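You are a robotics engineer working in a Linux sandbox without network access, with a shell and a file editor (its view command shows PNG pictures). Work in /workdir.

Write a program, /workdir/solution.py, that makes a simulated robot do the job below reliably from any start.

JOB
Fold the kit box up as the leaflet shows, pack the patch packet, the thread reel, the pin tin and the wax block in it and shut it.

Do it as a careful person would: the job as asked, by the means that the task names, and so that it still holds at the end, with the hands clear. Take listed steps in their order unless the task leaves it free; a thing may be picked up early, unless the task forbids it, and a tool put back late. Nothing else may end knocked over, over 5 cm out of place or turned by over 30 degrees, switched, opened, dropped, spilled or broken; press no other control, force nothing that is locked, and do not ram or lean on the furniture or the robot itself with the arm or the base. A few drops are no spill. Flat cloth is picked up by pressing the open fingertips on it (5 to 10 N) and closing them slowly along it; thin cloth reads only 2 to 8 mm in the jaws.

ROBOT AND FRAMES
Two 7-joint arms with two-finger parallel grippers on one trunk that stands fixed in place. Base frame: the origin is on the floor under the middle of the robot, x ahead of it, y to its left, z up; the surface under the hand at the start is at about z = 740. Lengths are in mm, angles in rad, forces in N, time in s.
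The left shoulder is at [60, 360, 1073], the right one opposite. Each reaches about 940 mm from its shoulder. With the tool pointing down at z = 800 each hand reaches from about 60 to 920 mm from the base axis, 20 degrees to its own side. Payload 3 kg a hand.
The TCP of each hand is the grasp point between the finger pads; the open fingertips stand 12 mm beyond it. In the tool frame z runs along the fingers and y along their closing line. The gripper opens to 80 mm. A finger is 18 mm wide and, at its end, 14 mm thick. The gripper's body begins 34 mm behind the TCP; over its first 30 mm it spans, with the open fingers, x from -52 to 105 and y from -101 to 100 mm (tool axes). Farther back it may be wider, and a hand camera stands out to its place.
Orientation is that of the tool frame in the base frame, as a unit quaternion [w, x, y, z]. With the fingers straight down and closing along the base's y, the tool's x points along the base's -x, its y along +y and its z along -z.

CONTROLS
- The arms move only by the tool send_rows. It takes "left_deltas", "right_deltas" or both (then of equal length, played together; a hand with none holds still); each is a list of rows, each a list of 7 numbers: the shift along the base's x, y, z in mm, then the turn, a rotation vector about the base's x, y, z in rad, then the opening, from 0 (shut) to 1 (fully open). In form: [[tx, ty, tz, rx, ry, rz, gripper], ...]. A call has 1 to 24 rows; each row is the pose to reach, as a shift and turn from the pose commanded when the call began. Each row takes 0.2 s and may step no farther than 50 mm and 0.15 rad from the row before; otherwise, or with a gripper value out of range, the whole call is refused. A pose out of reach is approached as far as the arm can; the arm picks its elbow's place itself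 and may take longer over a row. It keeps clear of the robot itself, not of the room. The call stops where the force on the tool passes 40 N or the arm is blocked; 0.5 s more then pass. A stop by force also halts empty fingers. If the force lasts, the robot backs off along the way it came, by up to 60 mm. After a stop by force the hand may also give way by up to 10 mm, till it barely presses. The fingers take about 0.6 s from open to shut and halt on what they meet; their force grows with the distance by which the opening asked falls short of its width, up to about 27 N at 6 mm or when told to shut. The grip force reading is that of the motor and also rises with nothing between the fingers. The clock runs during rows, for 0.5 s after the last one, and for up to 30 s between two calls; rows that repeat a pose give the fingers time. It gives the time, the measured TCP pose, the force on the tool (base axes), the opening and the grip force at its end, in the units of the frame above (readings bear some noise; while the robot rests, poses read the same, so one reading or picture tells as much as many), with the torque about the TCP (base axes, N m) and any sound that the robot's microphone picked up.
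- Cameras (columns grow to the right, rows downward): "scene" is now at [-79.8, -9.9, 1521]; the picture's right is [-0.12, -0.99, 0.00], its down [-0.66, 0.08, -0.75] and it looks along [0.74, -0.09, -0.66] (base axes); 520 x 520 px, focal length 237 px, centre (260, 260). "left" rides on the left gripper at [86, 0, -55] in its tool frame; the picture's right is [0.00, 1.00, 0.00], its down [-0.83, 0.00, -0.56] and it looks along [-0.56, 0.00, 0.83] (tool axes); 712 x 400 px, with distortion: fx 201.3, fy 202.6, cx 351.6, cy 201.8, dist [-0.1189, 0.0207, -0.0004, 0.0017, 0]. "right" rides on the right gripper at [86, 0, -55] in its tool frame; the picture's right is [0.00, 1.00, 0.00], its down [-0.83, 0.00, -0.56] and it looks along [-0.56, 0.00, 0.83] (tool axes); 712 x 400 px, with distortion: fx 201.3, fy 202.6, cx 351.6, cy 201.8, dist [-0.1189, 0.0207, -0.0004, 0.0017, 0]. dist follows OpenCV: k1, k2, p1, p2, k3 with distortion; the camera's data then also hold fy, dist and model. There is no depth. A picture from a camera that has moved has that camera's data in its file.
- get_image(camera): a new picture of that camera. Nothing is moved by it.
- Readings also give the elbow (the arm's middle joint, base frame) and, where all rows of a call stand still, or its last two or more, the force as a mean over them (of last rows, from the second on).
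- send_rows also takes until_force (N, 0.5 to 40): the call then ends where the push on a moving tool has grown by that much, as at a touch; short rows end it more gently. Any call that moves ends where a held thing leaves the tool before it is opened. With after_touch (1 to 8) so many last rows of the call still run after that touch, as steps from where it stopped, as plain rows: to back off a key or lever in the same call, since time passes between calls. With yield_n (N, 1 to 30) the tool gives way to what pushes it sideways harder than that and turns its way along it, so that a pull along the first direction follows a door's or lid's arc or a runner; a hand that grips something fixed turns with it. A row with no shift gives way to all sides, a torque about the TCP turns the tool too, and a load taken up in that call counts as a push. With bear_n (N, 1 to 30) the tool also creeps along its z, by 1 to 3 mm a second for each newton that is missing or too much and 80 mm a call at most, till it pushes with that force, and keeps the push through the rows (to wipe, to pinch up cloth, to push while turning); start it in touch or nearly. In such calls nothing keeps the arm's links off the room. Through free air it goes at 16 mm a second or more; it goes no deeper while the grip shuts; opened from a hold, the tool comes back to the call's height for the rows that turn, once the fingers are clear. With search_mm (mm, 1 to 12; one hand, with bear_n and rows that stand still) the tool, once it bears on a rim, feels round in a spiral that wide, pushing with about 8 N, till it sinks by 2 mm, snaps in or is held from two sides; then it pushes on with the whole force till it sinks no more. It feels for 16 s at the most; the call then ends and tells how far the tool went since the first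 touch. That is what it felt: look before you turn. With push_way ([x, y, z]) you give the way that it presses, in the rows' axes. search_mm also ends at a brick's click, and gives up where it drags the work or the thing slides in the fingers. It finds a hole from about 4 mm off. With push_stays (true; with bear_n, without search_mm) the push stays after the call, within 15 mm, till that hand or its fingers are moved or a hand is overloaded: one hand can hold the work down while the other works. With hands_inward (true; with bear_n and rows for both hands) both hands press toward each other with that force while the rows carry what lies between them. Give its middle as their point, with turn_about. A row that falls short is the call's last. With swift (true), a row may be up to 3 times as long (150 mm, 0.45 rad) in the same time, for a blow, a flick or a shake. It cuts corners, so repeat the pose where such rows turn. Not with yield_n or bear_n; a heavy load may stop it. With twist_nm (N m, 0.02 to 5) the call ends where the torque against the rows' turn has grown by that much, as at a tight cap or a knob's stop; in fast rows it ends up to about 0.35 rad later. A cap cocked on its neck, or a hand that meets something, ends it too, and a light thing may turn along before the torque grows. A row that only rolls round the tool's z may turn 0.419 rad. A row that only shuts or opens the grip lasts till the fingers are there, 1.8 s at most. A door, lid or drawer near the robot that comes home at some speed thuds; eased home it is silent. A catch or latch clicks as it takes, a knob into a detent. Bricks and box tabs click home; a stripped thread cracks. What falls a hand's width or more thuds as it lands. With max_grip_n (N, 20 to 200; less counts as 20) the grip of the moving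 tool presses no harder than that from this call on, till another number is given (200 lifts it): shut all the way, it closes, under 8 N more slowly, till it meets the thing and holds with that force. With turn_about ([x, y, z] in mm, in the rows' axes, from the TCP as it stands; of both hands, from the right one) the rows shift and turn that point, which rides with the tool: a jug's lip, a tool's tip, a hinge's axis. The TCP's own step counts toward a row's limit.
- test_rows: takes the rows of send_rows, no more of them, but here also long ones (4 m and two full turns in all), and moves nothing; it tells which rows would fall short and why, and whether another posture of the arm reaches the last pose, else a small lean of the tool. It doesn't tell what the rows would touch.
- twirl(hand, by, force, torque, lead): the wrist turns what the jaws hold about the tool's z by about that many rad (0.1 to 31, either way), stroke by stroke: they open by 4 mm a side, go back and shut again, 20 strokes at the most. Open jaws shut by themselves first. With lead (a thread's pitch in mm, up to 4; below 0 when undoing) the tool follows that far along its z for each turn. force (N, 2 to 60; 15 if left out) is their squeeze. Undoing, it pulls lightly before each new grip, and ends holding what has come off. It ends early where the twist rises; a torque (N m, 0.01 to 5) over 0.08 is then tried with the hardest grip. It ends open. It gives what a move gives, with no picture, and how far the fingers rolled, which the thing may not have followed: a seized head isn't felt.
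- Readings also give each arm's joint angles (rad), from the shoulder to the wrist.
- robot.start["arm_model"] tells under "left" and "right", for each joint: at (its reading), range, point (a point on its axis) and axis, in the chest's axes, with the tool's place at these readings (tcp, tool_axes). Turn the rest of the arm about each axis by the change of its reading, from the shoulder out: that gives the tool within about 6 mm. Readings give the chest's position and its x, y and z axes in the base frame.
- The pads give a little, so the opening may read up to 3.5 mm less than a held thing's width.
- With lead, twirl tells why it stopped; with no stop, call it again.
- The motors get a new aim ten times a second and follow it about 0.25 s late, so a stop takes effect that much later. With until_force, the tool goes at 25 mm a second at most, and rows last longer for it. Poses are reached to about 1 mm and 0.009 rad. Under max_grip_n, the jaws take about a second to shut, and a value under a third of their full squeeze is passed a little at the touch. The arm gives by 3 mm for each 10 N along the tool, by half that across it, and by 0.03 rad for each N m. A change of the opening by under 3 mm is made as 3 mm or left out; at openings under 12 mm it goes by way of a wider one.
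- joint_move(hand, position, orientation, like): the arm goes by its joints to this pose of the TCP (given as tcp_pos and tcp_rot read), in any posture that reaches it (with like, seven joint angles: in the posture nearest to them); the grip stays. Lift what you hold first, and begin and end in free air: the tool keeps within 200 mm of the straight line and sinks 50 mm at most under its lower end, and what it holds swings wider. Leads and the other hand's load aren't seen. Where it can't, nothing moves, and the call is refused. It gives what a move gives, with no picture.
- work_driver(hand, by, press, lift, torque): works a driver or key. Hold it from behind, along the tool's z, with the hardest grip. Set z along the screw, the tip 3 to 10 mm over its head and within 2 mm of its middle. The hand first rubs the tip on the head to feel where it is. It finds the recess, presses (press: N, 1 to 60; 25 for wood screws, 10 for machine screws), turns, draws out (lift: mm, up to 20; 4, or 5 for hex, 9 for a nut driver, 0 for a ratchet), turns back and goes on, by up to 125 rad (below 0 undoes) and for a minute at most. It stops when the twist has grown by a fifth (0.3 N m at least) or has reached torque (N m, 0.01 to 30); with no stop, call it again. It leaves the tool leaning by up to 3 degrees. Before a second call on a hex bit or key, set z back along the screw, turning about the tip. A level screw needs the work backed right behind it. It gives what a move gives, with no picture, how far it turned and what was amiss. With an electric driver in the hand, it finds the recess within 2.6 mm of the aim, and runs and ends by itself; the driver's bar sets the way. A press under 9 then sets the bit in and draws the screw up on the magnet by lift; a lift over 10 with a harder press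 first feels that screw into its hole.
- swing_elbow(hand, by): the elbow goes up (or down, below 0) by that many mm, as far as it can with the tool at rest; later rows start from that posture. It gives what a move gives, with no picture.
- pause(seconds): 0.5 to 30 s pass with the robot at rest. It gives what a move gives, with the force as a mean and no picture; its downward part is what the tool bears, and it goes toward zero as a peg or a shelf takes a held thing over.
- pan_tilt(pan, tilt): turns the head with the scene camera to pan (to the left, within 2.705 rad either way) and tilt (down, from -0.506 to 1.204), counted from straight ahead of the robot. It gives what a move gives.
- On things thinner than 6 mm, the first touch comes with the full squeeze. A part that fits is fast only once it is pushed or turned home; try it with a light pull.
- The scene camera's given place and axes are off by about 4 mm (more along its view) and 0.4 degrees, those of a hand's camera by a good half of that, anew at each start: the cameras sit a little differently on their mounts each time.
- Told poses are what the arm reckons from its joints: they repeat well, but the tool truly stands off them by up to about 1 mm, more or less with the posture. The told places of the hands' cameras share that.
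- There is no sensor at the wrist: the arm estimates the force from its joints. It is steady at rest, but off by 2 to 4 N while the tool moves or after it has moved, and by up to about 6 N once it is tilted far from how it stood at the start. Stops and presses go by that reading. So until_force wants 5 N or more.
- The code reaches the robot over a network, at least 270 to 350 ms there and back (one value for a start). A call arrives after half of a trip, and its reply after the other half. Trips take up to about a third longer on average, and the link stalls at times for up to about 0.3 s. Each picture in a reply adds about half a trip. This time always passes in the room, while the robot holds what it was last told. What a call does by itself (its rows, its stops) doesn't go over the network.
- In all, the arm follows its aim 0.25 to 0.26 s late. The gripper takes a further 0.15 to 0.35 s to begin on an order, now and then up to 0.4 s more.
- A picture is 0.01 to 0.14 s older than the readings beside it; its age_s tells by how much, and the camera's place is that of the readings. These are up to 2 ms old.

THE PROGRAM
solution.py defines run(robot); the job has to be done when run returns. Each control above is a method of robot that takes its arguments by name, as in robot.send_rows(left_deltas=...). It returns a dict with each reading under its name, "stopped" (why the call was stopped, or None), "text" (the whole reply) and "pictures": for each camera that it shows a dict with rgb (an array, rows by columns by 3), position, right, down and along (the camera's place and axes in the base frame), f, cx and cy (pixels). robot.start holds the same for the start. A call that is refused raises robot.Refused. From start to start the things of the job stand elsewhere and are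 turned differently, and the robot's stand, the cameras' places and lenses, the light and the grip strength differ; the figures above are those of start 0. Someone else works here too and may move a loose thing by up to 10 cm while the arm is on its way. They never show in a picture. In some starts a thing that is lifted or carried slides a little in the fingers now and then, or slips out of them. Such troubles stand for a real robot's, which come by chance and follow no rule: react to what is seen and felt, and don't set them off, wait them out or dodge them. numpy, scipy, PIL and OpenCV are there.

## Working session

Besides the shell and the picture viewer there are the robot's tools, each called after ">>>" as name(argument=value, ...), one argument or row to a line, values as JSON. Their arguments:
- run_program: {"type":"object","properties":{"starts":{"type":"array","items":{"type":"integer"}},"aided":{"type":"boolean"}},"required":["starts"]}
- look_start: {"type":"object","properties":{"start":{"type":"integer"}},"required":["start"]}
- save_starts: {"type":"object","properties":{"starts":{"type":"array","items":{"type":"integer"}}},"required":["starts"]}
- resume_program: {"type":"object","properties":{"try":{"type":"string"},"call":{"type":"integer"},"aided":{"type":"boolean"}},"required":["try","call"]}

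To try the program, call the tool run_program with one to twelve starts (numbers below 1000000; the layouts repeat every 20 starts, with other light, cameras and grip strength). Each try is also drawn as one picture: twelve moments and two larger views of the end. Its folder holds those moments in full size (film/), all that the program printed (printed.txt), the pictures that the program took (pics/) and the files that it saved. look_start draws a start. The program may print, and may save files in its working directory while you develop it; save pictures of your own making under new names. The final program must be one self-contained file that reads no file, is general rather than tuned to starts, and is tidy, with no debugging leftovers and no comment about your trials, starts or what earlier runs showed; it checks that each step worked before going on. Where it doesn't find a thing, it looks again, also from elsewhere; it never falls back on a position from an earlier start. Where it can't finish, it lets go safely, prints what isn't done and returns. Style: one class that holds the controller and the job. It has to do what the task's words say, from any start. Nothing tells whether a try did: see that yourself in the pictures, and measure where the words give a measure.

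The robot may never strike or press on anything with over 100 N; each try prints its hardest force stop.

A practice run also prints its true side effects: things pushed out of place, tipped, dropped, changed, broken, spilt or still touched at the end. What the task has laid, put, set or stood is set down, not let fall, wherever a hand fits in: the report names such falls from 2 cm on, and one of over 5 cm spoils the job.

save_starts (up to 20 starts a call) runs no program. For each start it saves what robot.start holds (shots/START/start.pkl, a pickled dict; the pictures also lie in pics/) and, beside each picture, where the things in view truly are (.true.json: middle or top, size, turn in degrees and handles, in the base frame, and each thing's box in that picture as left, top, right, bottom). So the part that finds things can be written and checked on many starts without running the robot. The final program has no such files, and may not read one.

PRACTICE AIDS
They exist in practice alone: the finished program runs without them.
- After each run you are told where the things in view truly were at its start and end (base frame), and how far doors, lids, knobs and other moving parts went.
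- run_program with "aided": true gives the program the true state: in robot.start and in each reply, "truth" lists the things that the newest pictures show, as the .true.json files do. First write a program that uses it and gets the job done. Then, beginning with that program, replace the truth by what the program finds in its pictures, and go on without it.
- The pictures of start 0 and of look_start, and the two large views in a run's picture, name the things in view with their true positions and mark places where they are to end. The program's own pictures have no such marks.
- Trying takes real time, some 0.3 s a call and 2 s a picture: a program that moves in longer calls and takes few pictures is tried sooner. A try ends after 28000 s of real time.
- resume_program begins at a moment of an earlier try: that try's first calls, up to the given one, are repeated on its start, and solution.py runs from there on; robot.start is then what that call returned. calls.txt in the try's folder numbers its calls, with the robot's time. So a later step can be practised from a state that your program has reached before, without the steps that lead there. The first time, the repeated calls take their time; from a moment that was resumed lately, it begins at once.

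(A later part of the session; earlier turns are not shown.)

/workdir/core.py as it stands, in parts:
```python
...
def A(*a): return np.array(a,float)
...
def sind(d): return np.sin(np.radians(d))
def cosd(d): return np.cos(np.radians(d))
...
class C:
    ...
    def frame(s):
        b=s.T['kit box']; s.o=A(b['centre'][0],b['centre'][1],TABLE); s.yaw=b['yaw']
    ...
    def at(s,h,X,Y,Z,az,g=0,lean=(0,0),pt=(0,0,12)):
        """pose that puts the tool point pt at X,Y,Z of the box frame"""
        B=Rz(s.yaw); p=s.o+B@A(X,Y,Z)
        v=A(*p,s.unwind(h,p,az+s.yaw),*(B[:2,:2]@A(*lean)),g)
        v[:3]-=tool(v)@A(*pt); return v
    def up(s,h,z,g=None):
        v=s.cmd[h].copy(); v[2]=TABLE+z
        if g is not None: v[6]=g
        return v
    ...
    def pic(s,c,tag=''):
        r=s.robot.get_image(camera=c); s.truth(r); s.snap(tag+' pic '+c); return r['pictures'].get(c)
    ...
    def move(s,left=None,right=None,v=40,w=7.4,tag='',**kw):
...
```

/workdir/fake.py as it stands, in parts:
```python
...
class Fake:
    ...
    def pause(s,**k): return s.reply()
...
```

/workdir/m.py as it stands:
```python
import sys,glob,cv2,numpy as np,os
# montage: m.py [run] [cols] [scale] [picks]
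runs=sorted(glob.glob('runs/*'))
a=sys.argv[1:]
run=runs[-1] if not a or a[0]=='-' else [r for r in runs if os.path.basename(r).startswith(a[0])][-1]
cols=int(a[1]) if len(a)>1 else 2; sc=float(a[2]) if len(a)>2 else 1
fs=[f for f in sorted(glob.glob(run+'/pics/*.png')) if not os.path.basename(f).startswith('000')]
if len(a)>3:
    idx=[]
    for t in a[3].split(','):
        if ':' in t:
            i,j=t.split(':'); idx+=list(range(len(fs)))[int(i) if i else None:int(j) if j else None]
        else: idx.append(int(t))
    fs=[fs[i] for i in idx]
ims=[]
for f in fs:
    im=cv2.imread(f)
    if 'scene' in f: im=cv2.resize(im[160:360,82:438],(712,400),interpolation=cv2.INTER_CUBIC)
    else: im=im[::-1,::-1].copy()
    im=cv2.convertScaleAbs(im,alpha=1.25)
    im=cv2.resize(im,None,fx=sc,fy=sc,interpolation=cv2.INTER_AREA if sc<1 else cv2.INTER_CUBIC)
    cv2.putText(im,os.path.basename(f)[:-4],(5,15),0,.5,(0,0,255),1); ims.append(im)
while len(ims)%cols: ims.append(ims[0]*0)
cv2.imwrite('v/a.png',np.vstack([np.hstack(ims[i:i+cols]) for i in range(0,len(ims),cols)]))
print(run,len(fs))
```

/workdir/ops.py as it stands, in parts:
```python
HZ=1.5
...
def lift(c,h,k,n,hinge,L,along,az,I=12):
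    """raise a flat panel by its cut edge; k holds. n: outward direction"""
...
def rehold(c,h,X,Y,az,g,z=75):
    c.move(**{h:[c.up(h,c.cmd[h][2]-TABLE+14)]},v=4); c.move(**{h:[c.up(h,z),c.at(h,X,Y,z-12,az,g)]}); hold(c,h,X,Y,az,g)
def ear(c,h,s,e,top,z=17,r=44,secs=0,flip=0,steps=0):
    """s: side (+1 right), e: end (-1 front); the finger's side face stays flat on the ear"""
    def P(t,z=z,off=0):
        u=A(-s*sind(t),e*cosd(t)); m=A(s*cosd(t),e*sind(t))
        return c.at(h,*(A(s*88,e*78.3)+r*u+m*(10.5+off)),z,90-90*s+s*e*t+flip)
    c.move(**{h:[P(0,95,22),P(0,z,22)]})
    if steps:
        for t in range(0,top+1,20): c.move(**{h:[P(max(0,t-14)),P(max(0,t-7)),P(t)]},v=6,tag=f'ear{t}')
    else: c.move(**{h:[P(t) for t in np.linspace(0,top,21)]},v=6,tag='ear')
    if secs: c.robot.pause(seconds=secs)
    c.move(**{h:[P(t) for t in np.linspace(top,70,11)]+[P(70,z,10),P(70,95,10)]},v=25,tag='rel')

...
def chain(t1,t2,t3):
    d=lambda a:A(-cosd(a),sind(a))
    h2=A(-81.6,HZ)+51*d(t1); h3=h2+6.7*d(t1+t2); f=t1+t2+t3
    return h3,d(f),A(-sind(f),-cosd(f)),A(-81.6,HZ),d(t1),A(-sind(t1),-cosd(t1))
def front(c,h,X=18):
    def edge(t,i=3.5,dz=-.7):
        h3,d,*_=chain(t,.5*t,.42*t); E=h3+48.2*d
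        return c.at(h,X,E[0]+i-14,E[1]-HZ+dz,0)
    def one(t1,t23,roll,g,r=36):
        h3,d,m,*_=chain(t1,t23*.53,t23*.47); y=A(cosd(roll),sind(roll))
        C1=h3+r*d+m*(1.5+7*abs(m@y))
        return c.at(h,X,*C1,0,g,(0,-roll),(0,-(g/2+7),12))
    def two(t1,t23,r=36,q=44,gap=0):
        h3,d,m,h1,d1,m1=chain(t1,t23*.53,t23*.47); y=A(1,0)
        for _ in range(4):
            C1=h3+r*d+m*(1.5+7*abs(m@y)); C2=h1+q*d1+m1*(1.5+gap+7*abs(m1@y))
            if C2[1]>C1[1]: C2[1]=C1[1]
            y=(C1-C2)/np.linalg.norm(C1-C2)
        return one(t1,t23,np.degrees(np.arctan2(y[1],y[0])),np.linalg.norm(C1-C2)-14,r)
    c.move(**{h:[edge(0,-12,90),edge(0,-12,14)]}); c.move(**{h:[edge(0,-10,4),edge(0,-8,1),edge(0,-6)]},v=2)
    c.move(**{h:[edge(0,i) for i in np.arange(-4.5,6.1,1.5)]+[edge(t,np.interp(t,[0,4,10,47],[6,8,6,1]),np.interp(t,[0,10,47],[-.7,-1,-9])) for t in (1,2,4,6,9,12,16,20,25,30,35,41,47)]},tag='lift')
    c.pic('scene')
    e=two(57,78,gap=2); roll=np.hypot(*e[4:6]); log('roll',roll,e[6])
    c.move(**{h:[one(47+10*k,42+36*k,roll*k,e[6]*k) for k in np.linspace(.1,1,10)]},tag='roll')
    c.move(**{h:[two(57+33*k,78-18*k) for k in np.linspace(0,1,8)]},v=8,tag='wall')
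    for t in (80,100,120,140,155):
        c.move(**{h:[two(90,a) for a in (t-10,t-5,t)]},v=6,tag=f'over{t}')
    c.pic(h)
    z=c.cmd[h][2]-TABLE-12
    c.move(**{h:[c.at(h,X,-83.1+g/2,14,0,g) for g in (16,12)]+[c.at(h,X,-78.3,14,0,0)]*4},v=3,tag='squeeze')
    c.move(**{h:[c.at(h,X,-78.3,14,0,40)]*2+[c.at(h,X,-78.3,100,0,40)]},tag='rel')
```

View /workdir/v/a.png

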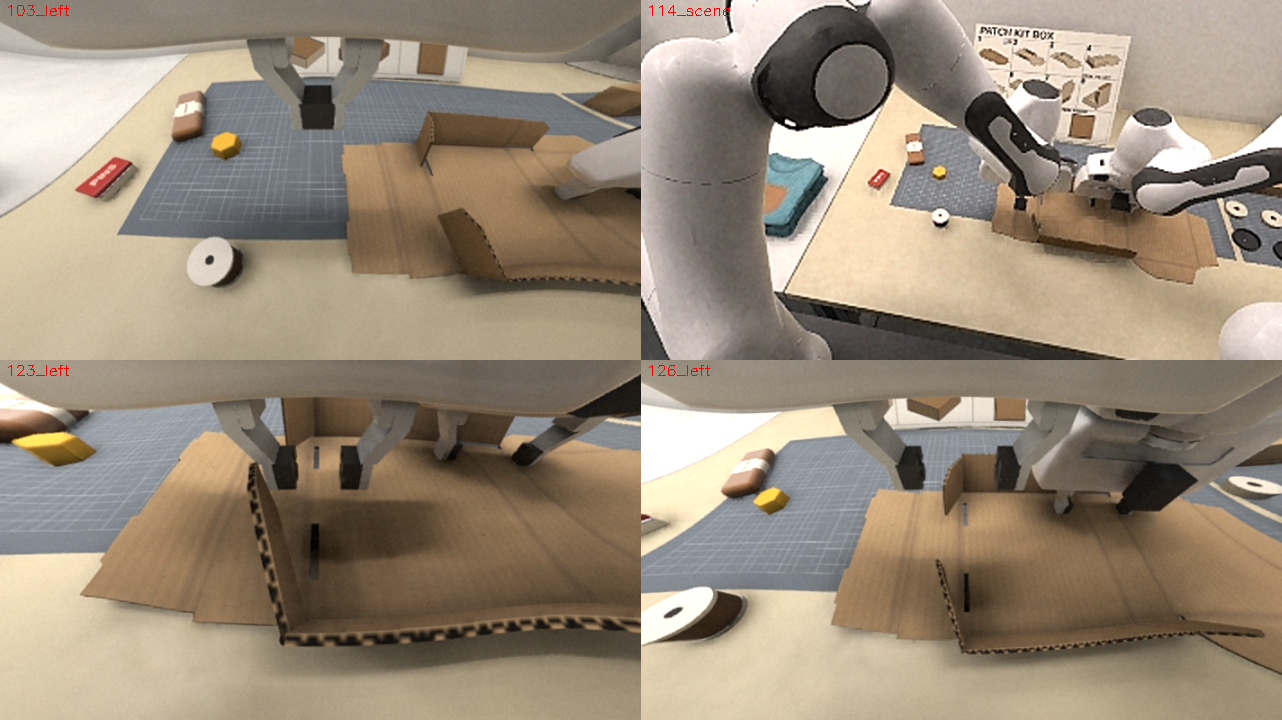

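```bash
cd /workdir && python3 - <<'EOF'
s=open('ops.py').read()
a=s.index('def front(')
s=s[:a]+'''def front(c,h,k,X=18,steps=1):
    lift(c,h,k,(0,-1),132.6,54.9,(X,0),0)
    def P(t1,t23,g=42):
        """the inner finger on the inner wall; the outer one comes to lie on the front wall"""
        h3,d,m,*_=chain(t1,t23*.55,t23*.45); f=t1+t23
        if f<=90: Q=h3+48.2*d+m*1.5; Q[1]=max(5,Q[1]-10); y=Q[0]-14
        elif f<=180: Q=h3+38.2*d+m*1.5; y=Q[0]-14
        else: Q=h3+np.interp(f,[180,260],[24.2,34])*d+m*1.5; y=Q[0]
        if f>=180: g=y+83.1+np.interp(f,[180,200],[3,0])
        return c.at(h,X,y-g/2,Q[1],0,g)
    c.move(**{h:[c.at(h,X,-235,90,0,42),c.at(h,X,-235,14,0,42)]}); c.move(**{h:[c.at(h,X,-230,5,0,42),P(0,10)]},v=4)
    K=[(0,10),(0,30),(10,45),(40,50),(65,52),(85,55),(91,70),(91,89),(90,110),(90,130),(90,150),(90,165)]
    for a,b in zip(K,K[1:]):
        c.move(**{h:[P(*(A(*a)+(A(*b)-a)*u)) for u in np.linspace(.25,1,4)]},v=5,tag=f'{b}')
        if b in((85,55),(90,130),(90,165)): c.pic(h)
    c.move(**{h:[c.at(h,X,-83.1+g/2,14,0,g) for g in (16,12)]+[c.at(h,X,-78.3,14,0,0)]*4},v=3,tag='squeeze')
    c.move(**{h:[c.at(h,X,-78.3,14,0,40)]*2+[c.at(h,X,-78.3,100,0,40)]},tag='rel')
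'''
open('ops.py','w').write(s)
EOF
head -84 runs/025_start10/calls.txt | tail -10 | tr '\n' ';'
cat > e2.py <<'EOF'
def run(robot):
    c=C(robot); c.pic('left'); c.frame(); h='left'
    front(c,'left','right')
    c.pic('left')
EOF
cat core.py ops.py e2.py > solution.py
```

```text
75 212.3 s get_image;76 214.1 s send_rows;77 219.8 s send_rows;78 221.4 s send_rows;79 222.9 s send_rows;80 226.4 s send_rows;81 227.4 s send_rows;82 229.0 s send_rows;83 231.9 s send_rows;84 236.9 s send_rows;
```

>>> resume_program(
  try="025_start10",
  call=81,
  aided=true,
)

```text
start 10: the program crashed; ended at 265 s after 18 calls; force stops 1, the hardest at 44 N; side effects: kit box is still touched; kit box inner is still touched; kit box lid is still touched; picture: runs/026_start10/film.png
truly, at the start (base frame, mm): kit box middle [600.0, -53.0, 741.0], turned 161.0 degrees; patch packet middle [672.0, 293.0, 750.0], turned 21.0 degrees; kit box inside top [599.0, -55.0, 743.0], turned 161.0 degrees; thread reel middle [442.0, 164.0, 754.0], turned -60.0 degrees; pin tin middle [540.0, 354.0, 749.0], turned -16.0 degrees; wax block middle [595.0, 202.0, 749.0], turned -26.0 degrees; kit box left back ear middle [671.0, -191.0, 741.0], turned to 0.0 degrees (shut 90.0, open 0.0); kit box back wall middle [565.0, -155.0, 741.0], turned to -0.0 degrees (shut 90.0, open 0.0); kit box left lid wing middle [627.0, -287.0, 741.0], turned to 0.0 degrees (shut 90.0, open 0.0); kit box left side middle [706.0, -90.0, 741.0], turned to 0.0 degrees (shut 90.0, open 0.0); kit box lid middle [532.0, -251.0, 741.0], turned to 0.0 degrees (shut 90.0, open 0.0); kit box right front ear middle [529.0, 85.0, 741.0], turned to -0.0 degrees (shut 90.0, open 0.0); kit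 box right back ear middle [459.0, -118.0, 741.0], turned to 0.0 degrees (shut 90.0, open 0.0); box leaflet middle [894.0, -45.0, 873.0], turned -88.0 degrees; kit box right lid wing middle [435.0, -221.0, 741.0], turned to 0.0 degrees (shut 90.0, open 0.0); kit box left front ear middle [741.0, 12.0, 741.0], turned to -0.0 degrees (shut 90.0, open 0.0)
truly, at the end (base frame, mm): kit box middle [515.0, -151.0, 741.0], turned 179.0 degrees; patch packet middle [672.0, 293.0, 750.0], turned 21.0 degrees; kit box inside top [515.0, -153.0, 743.0], turned 179.0 degrees; thread reel middle [442.0, 164.0, 754.0], turned -60.0 degrees; pin tin middle [540.0, 354.0, 749.0], turned -16.0 degrees; wax block middle [595.0, 202.0, 749.0], turned -26.0 degrees; kit box inner wall middle [515.0, -98.0, 799.0], turned to 76.2 degrees (shut 90.0, open 0.0); kit box wall top middle [516.0, -72.0, 796.0], turned to 13.2 degrees (shut 90.0, open 0.0); kit box left back ear middle [605.0, -259.0, 766.0], turned to -1.0 degrees (shut 90.0, open 0.0); kit box front wall middle [516.0, -70.0, 767.0], turned to 91.6 degrees (shut 90.0, open 0.0); kit box back wall middle [513.0, -258.0, 741.0], turned to -0.0 degrees (shut 90.0, open 0.0); kit box right front ear middle [453.0, -75.0, 772.0], turned to 96.6 degrees (shut 90.0, open 0.0); kit box left front ear middle [579.0, -77.0, 772.0], turned to 96.6 degrees (shut 90.0, open 0.0); kit box left side middle [606.0, -152.0, 767.0], turned to 78.3 degrees (shut 90.0, open 0.0); kit box right side middle [423.0, -150.0, 767.0], turned to 78.3 degrees (shut 90.0, open 0.0); kit box lid middle [512.0, -360.0, 741.0], turned to 0.0 degrees (shut 90.0, open 0.0)
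truly, parts that move: kit box left back ear turns from 90 (shut) to 0 (open) degrees: 0 at the start, -1 to 0 on the way, -1 at the end; kit box back wall turns from 90 (shut) to 0 (open) degrees: -0 at the start, -0 to -0 on the way, -0 at the end; kit box left lid wing turns from 90 (shut) to 0 (open) degrees: 0 at the start, 0 to 0.2 on the way, 0.2 at the end; kit box left side turns from 90 (shut) to 0 (open) degrees: 0 at the start, 0 to 78.3 on the way, 78.3 at the end; kit box lid turns from 90 (shut) to 0 (open) degrees: 0 at the start, 0 to 0 on the way, 0 at the end; kit box right front ear turns from 90 (shut) to 0 (open) degrees: -0 at the start, -0 to 103.6 on the way, 96.6 at the end; kit box right back ear turns from 90 (shut) to 0 (open) degrees: 0 at the start, -0.5 to 0 on the way, -0.5 at the end; kit box right lid wing turns from 90 (shut) to 0 (open) degrees: 0 at the start, 0 to 0.1 on the way, 0.1 at the end
Traceback (most recent call last):
  File "solution.py", line 174, in run
    front(c,'left','right')
    ~~~~~^^^^^^^^^^^^^^^^^^
  File "solution.py", line 168, in front
    c.move(**{h:[P(*(A(*a)+(A(*b)-a)*u)) for u in np.linspace(.25,1,4)]},v=5,tag=f'{b}')
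    ~~~~~~^^^^^^^^^^^^^^^^^^^^^^^^^^^^^^^^^^^^^^^^^^^^^^^^^^^^^^^^^^^^^^^^^^^^^^^^^^^^^^
  File "solution.py", line 91, in move
    if 'until_force' not in kw: s.snap('STOP'); raise Stopped(r['stopped'])
                                                ^^^^^^^^^^^^^^^^^^^^^^^^^^^
<run_path>.Stopped: stopped in row 4 (left hand): the force on the tool passed its limit at 44 N (the readings are from after the stop); the commanded pose is now the measured one
```

```bash
cd /workdir && ./L; python3 m.py - 2 0.9
```

```text
 # 0 pic left box[513, -149] y179.0 LS=77 RFE=72
lift l tcp[18.2 -170.8 60.1] e[0.2 -1.3 1.3] F[4.2 -4.8 0. ] lift r tcp[-55.9 94.5 15.6] e[-1.1 1.6 8.3] F[3.2 8.1 22.9] w=79.6 # 1 lift box[514, -150] y179.0 IW=53 WT=15 RFE=72 LS=77 LFE=72
 r tcp[-55.9 94.5 15.6] e[-1.1 0.1 8.3] F[1.5 3.8 21.9] w=79.6 rel l tcp[18.5 -218.7 100.4] e[0.5 0.3 0.4] F[0.1 0. -3.9] # 2 rel box[514, -150] y179.0 LS=77 IW=24 RFE=72
(0, 30) l tcp[18. -216.9 28.8] e[-0. -0.4 0.6] F[1.1 -1.1 -1.9] w=41.5 # 3 (0, 30) box[514, -149] y179.0 IW=26 WT=3 LS=77 FW=3 RFE=72
(10, 45) l tcp[17.9 -201.4 54.9] e[-0.1 -0.2 0.1] F[1. -1.9 -2.3] w=41.5 # 4 (10, 45) box[514, -149] y179.0 IW=37 WT=8 LS=77 FW=12 RFE=72 LFE=72
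(40, 50) l tcp[18. -160.1 91.4] e[-0. -0.4 0.7] F[-1. -3.9 -1.5] w=41.3 # 5 (40, 50) box[514, -149] y179.0 IW=44 WT=11 FW=38 LS=77 RFE=72 LFE=72
(65, 52) l tcp[17.8 -122. 102.1] e[-0.2 -0.3 1. ] F[-2.9 -2.5 0.2] w=41.5 # 6 (65, 52) box[514, -149] y179.0 IW=44 WT=11 FW=64 RFE=80 LS=73 LFE=80
(85, 55) l tcp[17.9 -89.4 97.2] e[-0.1 0.5 1.1] F[-1.4 -0.7 0.7] w=41.5 # 7 (85, 55) box[514, -149] y179.0 IW=46 WT=11 FW=85 RFE=88 LS=73 LFE=88
 # 8 pic left box[514, -149] y179.0 IW=46 WT=11 FW=85 RFE=88 LS=73 LFE=88
(91, 70) l tcp[18. -75.5 85.9] e[0. 0.3 2.4] F[1.2 -0.3 2.9] w=41.7 # 9 (91, 70) box[514, -149] y179.0 IW=55 WT=13 FW=92 RFE=99 LFE=99 LS=75 RS=74
(91, 89) l tcp[17.8 -68.4 76. ] e[-0.2 0.3 5.7] F[2.2 -2.3 9. ] w=34.9 # 10 (91, 89) box[514, -149] y179.0 IW=67 WT=12 FW=93 RFE=102 LFE=102 LS=76 RS=76
(90, 110) l tcp[18. -67.2 72.5] e[-0. -0.5 12.4] F[7.3 -8.1 23.9] w=34.2 # 11 (90, 110) box[514, -149] y179.0 WT=14 IW=71 FW=93 RFE=104 LFE=104 LS=77 RS=77
(90, 130) l tcp[17.1 -65.4 71.3] e[-0.9 2.1 22.2] F[-0.4 0.4 1.8] w=30.8 stopped in row 4 (left hand): the force on the tool passed its limit a EXTRA stopped in row 4 (left hand): the force on the tool passed its limit at 44 N (the readings are from after the stop); the commanded pose is now the measured one
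 # 12 STOP box[515, -151] y179.0 IW=76 WT=13 FW=92 RFE=97 LFE=97 LS=78 RS=78
runs/026_start10 2
```

View /workdir/v/a.png

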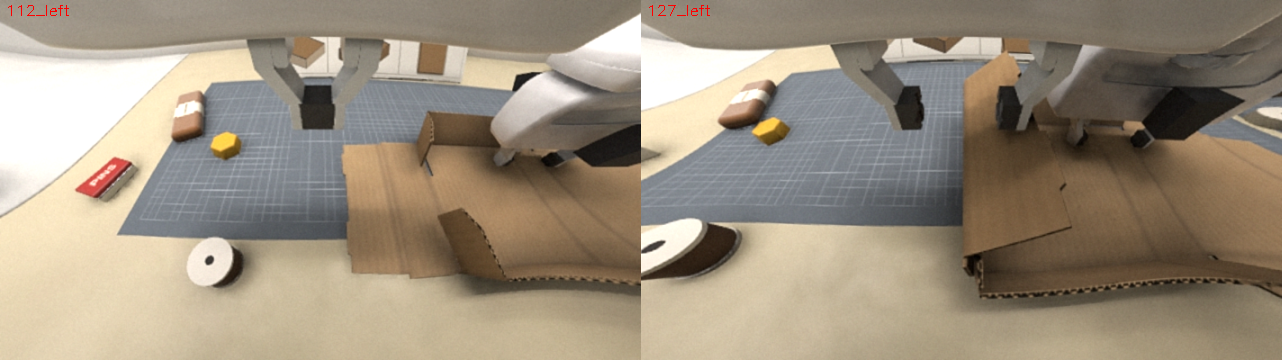

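```bash
cd /workdir
cat > e2.py <<'EOF'
def run(robot):
    c=C(robot); c.pic('left'); c.frame(); h='left'
    def test(top,secs,s=1):
        n=A(s,0); along=A(0,-55); L=51.3; hinge=86.5; r=41
        def P(d,z): return c.at(h,*(n*(d+14)+along),z,270,0,(0,-6))
        push=lambda t:P(hinge+r*cosd(t)+1.5*sind(t),HZ+r*sind(t)-1.5*cosd(t))
        c.move(**{h:[P(hinge+30,80),P(hinge+30,42)]})
        c.move(**{h:[push(t) for t in np.arange(top,75,-7)[::-1]]},v=8,tag=f'over{top}')
        for _ in range(secs//30): c.robot.pause(seconds=30)
        c.move(**{h:[push(top)]},tag=f'held{secs}')
        c.move(**{h:[push(t) for t in np.arange(top,85,-10)]+[P(hinge+30,42)]},v=14,tag='rel')
    test(139,0); test(139,30); test(139,60); test(150,0); test(160,0); test(150,60)
EOF
cat core.py ops.py e2.py > solution.py
```

```text
(no output)
```

>>> resume_program(
  try="021_start10",
  call=52,
  aided=true,
)

```text
start 10: the program ran to its end; ended at 368 s after 30 calls; force stops 0; side effects: kit box is still touched; kit box lid is still touched; picture: runs/027_start10/film.png
truly, at the start (base frame, mm): kit box middle [600.0, -53.0, 741.0], turned 161.0 degrees; patch packet middle [672.0, 293.0, 750.0], turned 21.0 degrees; kit box inside top [599.0, -55.0, 743.0], turned 161.0 degrees; thread reel middle [442.0, 164.0, 754.0], turned -60.0 degrees; pin tin middle [540.0, 354.0, 749.0], turned -16.0 degrees; wax block middle [595.0, 202.0, 749.0], turned -26.0 degrees; kit box left back ear middle [671.0, -191.0, 741.0], turned to 0.0 degrees (shut 90.0, open 0.0); kit box back wall middle [565.0, -155.0, 741.0], turned to -0.0 degrees (shut 90.0, open 0.0); kit box left lid wing middle [627.0, -287.0, 741.0], turned to 0.0 degrees (shut 90.0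, open 0.0); kit box left side middle [706.0, -90.0, 741.0], turned to 0.0 degrees (shut 90.0, open 0.0); kit box lid middle [532.0, -251.0, 741.0], turned to 0.0 degrees (shut 90.0, open 0.0); kit box right front ear middle [529.0, 85.0, 741.0], turned to -0.0 degrees (shut 90.0, open 0.0); kit box right back ear middle [459.0, -118.0, 741.0], turned to 0.0 degrees (shut 90.0, open 0.0); box leaflet middle [894.0, -45.0, 873.0], turned -88.0 degrees; kit box right lid wing middle [435.0, -221.0, 741.0], turned to 0.0 degrees (shut 90.0, open 0.0); kit box left front ear middle [741.0, 12.0, 741.0], turned to -0.0 degrees (shut 90.0, open 0.0)
truly, at the end (base frame, mm): kit box middle [514.0, -149.0, 741.0], turned 179.0 degrees; patch packet middle [672.0, 293.0, 750.0], turned 21.0 degrees; kit box inside top [514.0, -151.0, 743.0], turned 179.0 degrees; thread reel middle [442.0, 164.0, 754.0], turned -60.0 degrees; pin tin middle [540.0, 354.0, 749.0], turned -16.0 degrees; wax block middle [595.0, 202.0, 749.0], turned -26.0 degrees; kit box back wall middle [512.0, -256.0, 741.0], turned to -0.0 degrees (shut 90.0, open 0.0); kit box right front ear middle [420.0, -40.0, 766.0], turned to -16.9 degrees (shut 90.0, open 0.0); kit box right side middle [426.0, -147.0, 767.0], turned to 86.3 degrees (shut 90.0, open 0.0); kit box right back ear middle [415.0, -252.0, 766.0], turned to -16.9 degrees (shut 90.0, open 0.0); kit box left back ear middle [603.0, -258.0, 767.0], turned to -0.9 degrees (shut 90.0, open 0.0); kit box lid middle [509.0, -358.0, 741.0], turned to 0.0 degrees (shut 90.0, open 0.0); kit box left side middle [605.0, -151.0, 767.0], turned to 80.1 degrees (shut 90.0, open 0.0); kit box right lid wing middle [408.0, -359.0, 742.0], turned to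 0.1 degrees (shut 90.0, open 0.0); kit box left lid wing middle [611.0, -364.0, 742.0], turned to 0.2 degrees (shut 90.0, open 0.0); kit box front wall middle [517.0, -42.0, 742.0], turned to -0.0 degrees (shut 90.0, open 0.0)
truly, parts that move: kit box left back ear turns from 90 (shut) to 0 (open) degrees: 0 at the start, -1 to 0 on the way, -0.9 at the end; kit box back wall turns from 90 (shut) to 0 (open) degrees: -0 at the start, -0 to -0 on the way, -0 at the end; kit box left lid wing turns from 90 (shut) to 0 (open) degrees: 0 at the start, 0 to 0.2 on the way, 0.2 at the end; kit box left side turns from 90 (shut) to 0 (open) degrees: 0 at the start, 0 to 80.1 on the way, 80.1 at the end; kit box lid turns from 90 (shut) to 0 (open) degrees: 0 at the start, 0 to 0 on the way, 0 at the end; kit box right front ear turns from 90 (shut) to 0 (open) degrees: -0 at the start, -35.4 to -0 on the way, -16.9 at the end; kit box right back ear turns from 90 (shut) to 0 (open) degrees: 0 at the start, -35.3 to 0 on the way, -16.9 at the end; kit box right lid wing turns from 90 (shut) to 0 (open) degrees: 0 at the start, 0 to 0.1 on the way, 0.1 at the end
```

```bash
cd /workdir && ./L
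```

```text
 # 0 pic left box[513, -149] y179.0 RS=80 LS=80
over139 l tcp[71.2 -56. 42.6] e[0.6 0.3 1.1] F[6.2 0.7 2.3] # 1 over139 box[513, -149] y179.0 RFE=-2 RS=136 RBE=-2 LS=80
held0 l tcp[71.1 -56. 42.6] e[0.5 0.3 1.1] F[5.8 0.6 2.4] # 2 held0 box[513, -149] y179.0 RFE=-2 RS=136 RBE=-2 LS=80
rel l tcp[130.2 -55.9 54.3] e[-0.3 0.3 0.4] F[0.8 1.4 -2.5] # 3 rel box[513, -149] y179.0 RS=80 LS=80
over139 l tcp[70.9 -55.9 42.8] e[0.3 0.4 1.3] F[3.2 1.4 3.7] # 4 over139 box[513, -149] y179.0 RFE=-2 RS=135 RBE=-2 LS=80
held30 l tcp[70.7 -56. 42.8] e[0.1 0.3 1.3] F[2.6 1.4 3.7] # 5 held30 box[513, -149] y179.0 RFE=-2 RS=135 RBE=-2 LS=80
rel l tcp[130.5 -56.5 54.4] e[0. -0.3 0.5] F[-1. -0.2 -0.8] # 6 rel box[513, -149] y179.0 RS=80 LS=80
over139 l tcp[70.7 -56.1 42.9] e[0.1 0.2 1.4] F[3.9 1.1 2. ] # 7 over139 box[513, -149] y179.0 RFE=-2 RS=135 RBE=-2 LS=80
held60 l tcp[70.5 -56.2 42.8] e[-0. 0.1 1.3] F[3.7 1. 1.7] # 8 held60 box[514, -149] y179.0 RFE=-2 RS=135 RBE=-2 LS=80
rel l tcp[130.1 -56.3 54.3] e[-0.4 -0.1 0.4] F[-1.8 -0.2 -2.4] # 9 rel box[514, -149] y179.0 RS=80 LS=80
over150 l tcp[66.8 -56. 38.9] e[1. 0.2 3.7] F[8.4 -1.9 9. ] # 10 over150 box[514, -149] y179.0 RFE=-12 RS=141 RBE=-12 LS=80
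held0 l tcp[66.4 -56. 38.4] e[0.6 0.2 3.2] F[7. 0.2 6.7] # 11 held0 box[514, -149] y179.0 RFE=-17 RS=142 RBE=-17 LS=80
rel l tcp[130.3 -56.4 54.6] e[-0.2 -0.2 0.7] F[-0.6 0.1 -1.5] # 12 rel box[514, -149] y179.0 RFE=-4 RS=83 RBE=-4 LS=80
over160 l tcp[64.4 -56.1 35.6] e[1.9 0.2 6.7] F[9.8 -3.6 13.4] # 13 over160 box[514, -149] y179.0 RFE=-23 RS=146 RBE=-23 LS=80
held0 l tcp[63.4 -56.1 34.1] e[0.9 0.2 5.2] F[6.9 -2.3 10. ] # 14 held0 box[514, -149] y179.0 RFE=-35 RS=149 RBE=-35 LS=80
rel l tcp[129.8 -56.5 54.7] e[-0.7 -0.3 0.8] F[-1.1 0.2 -1.3] # 15 rel box[514, -149] y179.0 RFE=-17 RS=86 RBE=-17 LS=80
over150 l tcp[66.7 -55.8 37.7] e[0.9 0.4 2.5] F[4.9 1.7 4.1] # 16 over150 box[514, -149] y179.0 RFE=-21 RS=143 RBE=-21 LS=80
held60 l tcp[65.8 -55.8 37.1] e[0. 0.5 1.9] F[4.2 0.6 3.2] # 17 held60 box[514, -149] y179.0 RFE=-26 RS=145 RBE=-25 LS=80
rel l tcp[130.4 -56. 54.4] e[-0.1 0.2 0.5] F[-0.4 0.2 -3.3] # 18 rel box[514, -149] y179.0 RFE=-17 RS=86 RBE=-17 LS=80
```

```bash
cd /workdir
python3 - <<'EOF'
s=open('ops.py').read()
s=s.replace("c.move(**{h:[P(0,95,22),P(0,z,22)]})\n","c.move(**{h:[P(-25,95,22),P(-25,z,22),P(-25,z,4)]}); c.move(**{h:[P(t) for t in(-20,-13,-6)]},v=6)\n")
open('ops.py','w').write(s)
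EOF
cat > e2.py <<'EOF'
def run(robot):
    c=C(robot); c.pic('left'); c.frame(); h='left'
    def test(top,secs,s=1):
        n=A(s,0); along=A(0,-55); L=51.3; hinge=86.5; r=43
        def P(d,z): return c.at(h,*(n*(d+14)+along),z,270,0,(0,-6))
        push=lambda t:P(hinge+r*cosd(t)+1.5*sind(t),HZ+r*sind(t)-1.5*cosd(t))
        c.move(**{h:[c.up(h,100),P(hinge+30,88),P(hinge+30,42)]})
        c.move(**{h:[push(t) for t in np.arange(146,75,-7)[::-1]]+[push(t) for t in np.linspace(148,top,12)]},v=8,tag=f'over{top}')
        if secs: c.robot.pause(seconds=secs)
        c.move(**{h:[push(top)]},tag=f'held{secs}')
        c.move(**{h:[push(t) for t in np.arange(top,85,-10)]+[P(hinge+30,42)]},v=14,tag='rel')
    test(164,4,-1); test(172,4,1)
    c.move(left=[c.up(h,110)]); c.pic(h)
    rehold(c,'right',0,165,0,80,z=40)
    ear(c,h,-1,-1,140); c.pic('left')
    ear(c,h,1,-1,140); c.pic('left')
    c.move(left=[c.at('left',0,-220,120,270),c.at('left',18,-220,120,360)])
    rehold(c,'right',-55,95,180,80,z=90); c.pic('left'); c.frame()
    front(c,'left','right')
    c.pic('left')
EOF
cat core.py ops.py e2.py > solution.py
```

```text
(no output)
```

>>> resume_program(
  try="021_start10",
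  call=52,
  aided=true,
)

```text
start 10: the program ran to its end; ended at 312 s after 62 calls; force stops 0; side effects: kit box is still touched; kit box lid is still touched; picture: runs/028_start10/film.png
truly, at the start (base frame, mm): kit box middle [600.0, -53.0, 741.0], turned 161.0 degrees; patch packet middle [672.0, 293.0, 750.0], turned 21.0 degrees; kit box inside top [599.0, -55.0, 743.0], turned 161.0 degrees; thread reel middle [442.0, 164.0, 754.0], turned -60.0 degrees; pin tin middle [540.0, 354.0, 749.0], turned -16.0 degrees; wax block middle [595.0, 202.0, 749.0], turned -26.0 degrees; kit box left back ear middle [671.0, -191.0, 741.0], turned to 0.0 degrees (shut 90.0, open 0.0); kit box back wall middle [565.0, -155.0, 741.0], turned to -0.0 degrees (shut 90.0, open 0.0); kit box left lid wing middle [627.0, -287.0, 741.0], turned to 0.0 degrees (shut 90.0, open 0.0); kit box left side middle [706.0, -90.0, 741.0], turned to 0.0 degrees (shut 90.0, open 0.0); kit box lid middle [532.0, -251.0, 741.0], turned to 0.0 degrees (shut 90.0, open 0.0); kit box right front ear middle [529.0, 85.0, 741.0], turned to -0.0 degrees (shut 90.0, open 0.0); kit box right back ear middle [459.0, -118.0, 741.0], turned to 0.0 degrees (shut 90.0, open 0.0); box leaflet middle [894.0, -45.0, 873.0], turned -88.0 degrees; kit box right lid wing middle [435.0, -221.0, 741.0], turned to 0.0 degrees (shut 90.0, open 0.0); kit box left front ear middle [741.0, 12.0, 741.0], turned to -0.0 degrees (shut 90.0, open 0.0)
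truly, at the end (base frame, mm): kit box middle [514.0, -149.0, 741.0], turned 179.0 degrees; patch packet middle [672.0, 293.0, 750.0], turned 21.0 degrees; kit box inside top [514.0, -151.0, 743.0], turned 179.0 degrees; thread reel middle [442.0, 164.0, 754.0], turned -60.0 degrees; pin tin middle [540.0, 354.0, 749.0], turned -16.0 degrees; wax block middle [595.0, 202.0, 749.0], turned -26.0 degrees; kit box left back ear middle [615.0, -253.0, 766.0], turned to -34.4 degrees (shut 90.0, open 0.0); kit box back wall middle [512.0, -257.0, 741.0], turned to -0.0 degrees (shut 90.0, open 0.0); kit box inner wall middle [515.0, -56.0, 801.0], turned to 69.8 degrees (shut 90.0, open 0.0); kit box wall top middle [516.0, -36.0, 785.0], turned to 27.5 degrees (shut 90.0, open 0.0); kit box right front ear middle [457.0, -68.0, 768.0], turned to 85.5 degrees (shut 90.0, open 0.0); kit box front wall middle [515.0, -52.0, 762.0], turned to 51.5 degrees (shut 90.0, open 0.0); kit box left side middle [601.0, -151.0, 767.0], turned to 87.7 degrees (shut 90.0, open 0.0); kit box left front ear middle [573.0, -70.0, 768.0], turned to 85.5 degrees (shut 90.0, open 0.0); kit box lid middle [510.0, -359.0, 741.0], turned to 0.0 degrees (shut 90.0, open 0.0); kit box left lid wing middle [612.0, -364.0, 742.0], turned to 0.2 degrees (shut 90.0, open 0.0)
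truly, parts that move: kit box left back ear turns from 90 (shut) to 0 (open) degrees: 0 at the start, -65.9 to 0 on the way, -34.4 at the end; kit box back wall turns from 90 (shut) to 0 (open) degrees: -0 at the start, -0 to -0 on the way, -0 at the end; kit box left lid wing turns from 90 (shut) to 0 (open) degrees: 0 at the start, 0 to 0.2 on the way, 0.2 at the end; kit box left side turns from 90 (shut) to 0 (open) degrees: 0 at the start, 0 to 157.1 on the way, 87.7 at the end; kit box lid turns from 90 (shut) to 0 (open) degrees: 0 at the start, 0 to 0 on the way, 0 at the end; kit box right front ear turns from 90 (shut) to 0 (open) degrees: -0 at the start, -76.7 to 141.4 on the way, 85.5 at the end; kit box right back ear turns from 90 (shut) to 0 (open) degrees: 0 at the start, -76.7 to 0 on the way, -43 at the end; kit box right lid wing turns from 90 (shut) to 0 (open) degrees: 0 at the start, 0 to 0.1 on the way, 0.1 at the end
```

```bash
cd /workdir && ./L; python3 m.py - 3 0.66
```

```text
 # 0 pic left box[513, -149] y179.0 RS=80 LS=80
over164 l tcp[-63. -56.3 36.4] e[-3.1 -0.1 8.6] F[-1.1 -3.1 12.9] over164 l tcp[-61.9 -56.4 34.5] e[-2.3 -0.1 7.8] F[-0.7 -3.2 11.9] # 1 over164 box[513, -149] y179.0 LFE=-39 LS=150 LBE=-39 RS=80
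held4 l tcp[-59.9 -56.2 30.5] e[-0.3 0.1 3.8] F[0.7 -2.2 6.1] # 2 held4 box[513, -149] y179.0 LFE=-66 LS=157 LBE=-66 RS=80
rel l tcp[-130.1 -56.7 54.4] e[0.4 -0.4 0.5] F[2. -0.3 -0.4] # 3 rel box[513, -149] y179.0 LFE=-34 LS=93 LBE=-34 RS=80
over172 l tcp[58.3 -55.9 28. ] e[-0.2 0.4 5.5] F[4.9 -2.4 11.2] over172 l tcp[58.1 -55.9 27.1] e[-0. 0.4 6.2] F[5.4 -3.4 12.8] # 4 over172 box[513, -149] y179.0 RFE=-75 RS=160 RBE=-75 LBE=-34 LS=93
held4 l tcp[58.1 -55.9 27.1] e[-0. 0.4 6.2] F[5.2 -3.2 12.8] # 5 held4 box[513, -149] y179.0 RFE=-77 RS=160 RBE=-77 LBE=-34 LS=93
rel l tcp[130.9 -56.4 53.9] e[0.4 -0.2 -0. ] F[-0.4 1.1 -0.6] # 6 rel box[513, -149] y179.0 RFE=-43 RS=95 RBE=-43 LBE=-34 LS=93
 # 7 pic left box[513, -149] y179.0 RFE=-43 RBE=-43 LBE=-34 RS=95 LS=93
hold r tcp[0.7 165.4 14.8] e[0.7 0.4 7.8] F[4.3 1.2 24.6] w=79.7 # 8 hold box[513, -149] y179.0 RFE=-43 RS=95 LBE=-34 RBE=-43
ear l tcp[-51.4 -51.2 29.9] e[0.3 0.1 0.9] F[2.1 -2.5 -1.3] # 9 ear box[513, -149] y179.0 LFE=141 LS=86 LBE=-34 RBE=-43
rel l tcp[-53.3 -112.2 107.1] e[0.3 0.4 0.1] F[1.1 -1.2 -2.7] # 10 rel box[513, -149] y179.0 LFE=73 RBE=-43 LBE=-34
 # 11 pic left box[513, -149] y179.0 LFE=73 RBE=-43 LBE=-34
ear l tcp[51.8 -50.9 29.1] e[0.1 0.4 0.1] F[-1. -0.4 -1.9] # 12 ear box[513, -149] y179.0 RFE=141 RS=85 LFE=73 LBE=-34
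rel l tcp[53.9 -112.8 107.2] e[0.2 -0.2 0.2] F[0.2 -0.3 -1.6] # 13 rel box[513, -149] y179.0 RFE=73 LBE=-34 RBE=-43
 # 14 pic left box[513, -149] y179.0 RFE=73 LBE=-34 RBE=-43
hold r tcp[-54.1 96. 15.4] e[0.9 1. 9. ] F[6.6 4.2 25.4] w=79.7 # 15 hold box[513, -149] y179.0 LBE=-34 LS=84 RBE=-43 RS=84 RFE=73
 # 16 pic left box[513, -149] y179.0 LBE=-34 LS=84 RBE=-43 RS=84 RFE=73
lift l tcp[18.7 -170.9 59.7] e[0.7 -1.3 0.9] F[1.9 -5.9 0. ] lift r tcp[-54.7 96.1 15.2] e[0.3 2.6 8.8] F[5.3 7.6 25.9] w=79.6 # 17 lift box[513, -150] y179.0 IW=48 LBE=-34 WT=20 RFE=73 LS=84 LFE=73
 r tcp[-54.7 96.1 15.2] e[0.3 1.1 8.8] F[2.5 3.3 24.3] w=79.6 rel l tcp[18. -219.2 100.7] e[0. -0.2 0.7] F[3.2 -0.1 -3.3] # 18 rel box[513, -150] y179.0 LBE=-34 LS=84 IW=21 WT=6 RFE=73 RBE=-43
(0, 30) l tcp[18.1 -216.8 28.6] e[0.1 -0.3 0.4] F[1.4 -2.3 -2.9] w=41.5 # 19 (0, 30) box[513, -150] y179.0 LBE=-34 IW=22 WT=7 LS=84 FW=2 RFE=73 LFE=73
(10, 45) l tcp[17.9 -201.1 55.2] e[-0.1 0.1 0.4] F[0.4 -1.3 -3.2] w=41.5 # 20 (10, 45) box[513, -150] y179.0 LBE=-34 IW=32 WT=12 LS=84 FW=12 RFE=73 LFE=73
(40, 50) l tcp[18.1 -159.8 91.1] e[0.1 -0.1 0.4] F[1.9 -2.2 -2.2] w=41.3 # 21 (40, 50) box[513, -150] y179.0 IW=40 LBE=-34 WT=16 FW=38 LS=82 RFE=77 LFE=76
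(65, 52) l tcp[18.1 -121.2 101.9] e[0.1 0.5 0.8] F[0.9 -2.9 0.9] w=41.5 # 22 (65, 52) box[513, -150] y179.0 IW=40 LBE=-34 WT=16 FW=64 RFE=85 LS=82 LFE=84
(85, 55) l tcp[18. -89.9 97.1] e[-0. -0. 1.] F[-1.5 -0.9 0.9] w=41.5 # 23 (85, 55) box[513, -150] y179.0 IW=41 WT=16 LBE=-34 FW=84 RFE=88 LS=82 LFE=88
 # 24 pic left box[513, -150] y179.0 IW=41 WT=16 LBE=-34 FW=84 RFE=89 LS=82 LFE=88
(91, 70) l tcp[18.2 -75.3 84.8] e[0.2 0.5 1.3] F[-0.3 -0.9 2.6] w=41.5 # 25 (91, 70) box[513, -150] y179.0 IW=50 WT=20 LBE=-34 FW=91 RFE=92 LFE=92 LS=82 RS=83
(91, 89) l tcp[18.3 -68.8 71.8] e[0.3 -0.1 1.5] F[0.2 -0.8 1.7] w=34.3 # 26 (91, 89) box[513, -150] y179.0 WT=24 IW=65 FW=91 LBE=-34 RFE=93 LFE=93 LS=82 RS=83
(90, 110) l tcp[17.9 -66.8 62.3] e[-0.1 -0.1 2.2] F[0.4 -1.5 3.6] w=34.3 # 27 (90, 110) box[513, -150] y179.0 WT=26 IW=81 FW=91 LBE=-34 RFE=93 LFE=93 LS=82 RS=83
(90, 130) l tcp[17.7 -67. 55.5] e[-0.3 0.5 6.4] F[3. -3.3 11.5] w=31.8 # 28 (90, 130) box[513, -150] y179.0 WT=23 IW=96 FW=91 RFE=92 LBE=-34 LFE=92 RS=83 LS=82
 # 29 pic left box[513, -150] y179.0 WT=23 IW=98 FW=91 RFE=92 LBE=-34 LFE=92 RS=83 LS=82
(90, 150) l tcp[17.2 -69.8 49.2] e[-0.8 0.7 10.4] F[5. -3.9 18.8] w=26.9 # 30 (90, 150) box[514, -150] y179.0 WT=24 IW=110 FW=91 RFE=91 LBE=-34 LFE=91 RS=84 LS=84
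(90, 165) l tcp[16.9 -72.5 46.6] e[-1.1 1.4 14. ] F[5.1 -4.2 25.4] w=21.1 # 31 (90, 165) box[514, -150] y179.0 WT=31 IW=116 FW=90 RFE=91 LBE=-34 LFE=91 LS=86 RS=86
 # 32 pic left box[514, -150] y179.0 WT=31 IW=116 FW=90 RFE=91 LBE=-34 LFE=91 LS=86 RS=86
squeeze l tcp[16.8 -78.3 36. ] e[-1.2 -0. 10. ] F[5.1 -7.7 21.7] w=8.8 # 33 squeeze box[514, -150] y179.0 IW=122 FW=91 WT=56 RFE=90 LBE=-34 LFE=90 LS=88 RS=88
rel l tcp[18.4 -78.2 111.4] e[0.4 0.1 -0.6] F[-0.4 0.4 -3.6] w=39.8 # 34 rel box[514, -149] y179.0 LBE=-34 IW=70 WT=28 RFE=86 FW=52 LS=88 LFE=86
 # 35 pic left box[514, -149] y179.0 LBE=-34 IW=70 WT=28 RFE=86 FW=52 LS=88 LFE=86
runs/028_start10 9
```

View /workdir/v/a.png

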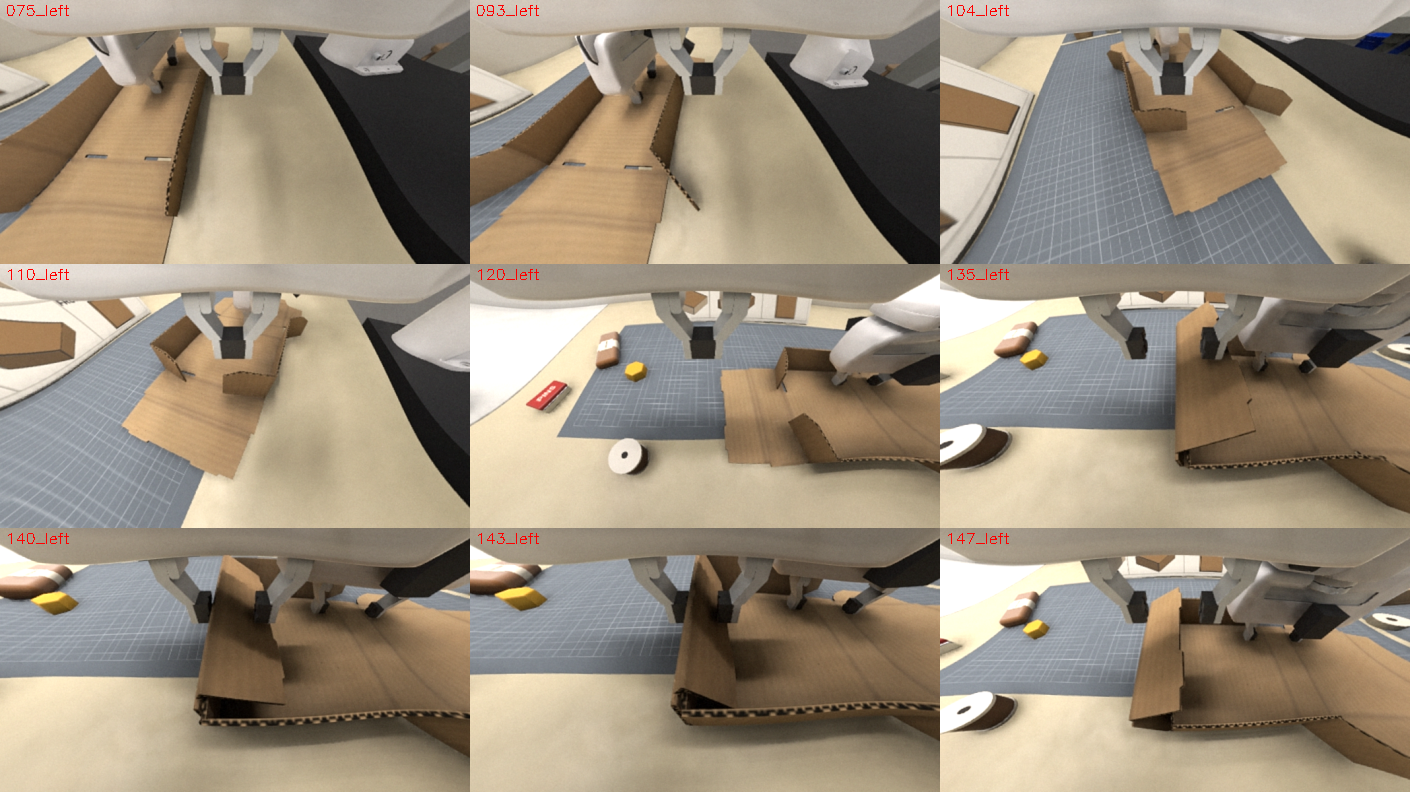

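```bash
cd /workdir
python3 - <<'EOF'
s=open('ops.py').read()
s=s.replace("""    if secs: c.robot.pause(seconds=secs)
    c.move(**{h:[P(t) for t in np.linspace(top,70,11)]+[P(70,z,10),P(70,95,10)]},v=25,tag='rel')
""","""    if secs: c.robot.pause(seconds=secs)
    c.move(**{h:[P(t) for t in np.linspace(top,78,11)]+[P(78,z,10),P(78,85,10)]},v=25,tag='rel')
    N=lambda x,z:c.at(h,s*(88+x+14),e*50,z,90-90*s+s*e*90+flip)
    c.move(**{h:[N(25,75),N(25,36),N(10,36)]},v=25); c.move(**{h:[N(-2.5,36)]*2},v=2,tag='nudge'); c.move(**{h:[N(15,36),N(15,85)]},v=25,tag='rel')
""")
s=s.replace("c.move(**{h:[P(t) for t in np.linspace(0,top,21)]},v=6,tag='ear')","c.move(**{h:[P(t) for t in np.linspace(0,top,23)]},v=7,tag='ear')")
a=s.index("        else: Q=h3+np.interp(f,[180,260]"); 
s=s[:a]+'''        else: Q=h3+np.interp(f,[180,260],[24.2,26])*d+m*1.5; y=Q[0]
        if f>=180: g=y+83.1+3
        return c.at(h,X,y-g/2,Q[1],0,g)
    c.move(**{h:[c.at(h,X,-235,90,0,42),c.at(h,X,-235,14,0,42)]}); c.move(**{h:[c.at(h,X,-230,5,0,42),P(0,10)]},v=4)
    K=[(0,10),(0,30),(10,45),(40,50),(65,52),(85,55),(91,70),(91,89),(90,110),(90,130),(90,150),(90,165),(90,178)]
    for a,b in zip(K,K[1:]):
        c.move(**{h:[P(*(A(*a)+(A(*b)-a)*u)) for u in np.linspace(.25,1,4)]},v=5,tag=f'{b}')
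    for z in (23,20,17,14):
        c.move(**{h:[c.at(h,X,-74.5-7,z,0,14)]*3},v=1.5,tag=f'down{z}')
    c.pic(h)
    c.move(**{h:[c.at(h,X,-78.3,16,0,0)]*4},v=3,tag='squeeze')
    c.move(**{h:[c.at(h,X,-78.3,24,0,14)]*3+[c.at(h,X,-78.3,24,0,40)]*2+[c.at(h,X,-78.3,100,0,40)]},tag='rel')
'''
open('ops.py','w').write(s)
EOF
sed -n 52,68p runs/028_start10/calls.txt | tr '\n' ';'
cat > e2.py <<'EOF'
def run(robot):
    c=C(robot); c.pic('left'); c.frame(); h='left'
    rehold(c,'right',0,165,0,80,z=40)
    ear(c,h,-1,-1,162); 
    ear(c,h,1,-1,162); c.pic('left')
    c.move(left=[c.at('left',0,-220,120,270),c.at('left',18,-220,120,360)])
    rehold(c,'right',-55,95,180,80,z=90); c.pic('left'); c.frame()
    front(c,'left','right')
    c.pic('left')
EOF
cat core.py ops.py e2.py > solution.py
```

```text
52 161.5 s send_rows;53 161.8 s get_image;54 165.1 s send_rows;55 170.7 s send_rows;56 171.8 s send_rows;57 176.7 s pause;58 177.7 s send_rows;59 180.8 s send_rows;60 183.9 s send_rows;61 189.6 s send_rows;62 190.7 s send_rows;63 195.7 s pause;64 196.8 s send_rows;65 200.1 s send_rows;66 201.3 s send_rows;67 201.7 s get_image;68 203.6 s send_rows;
```

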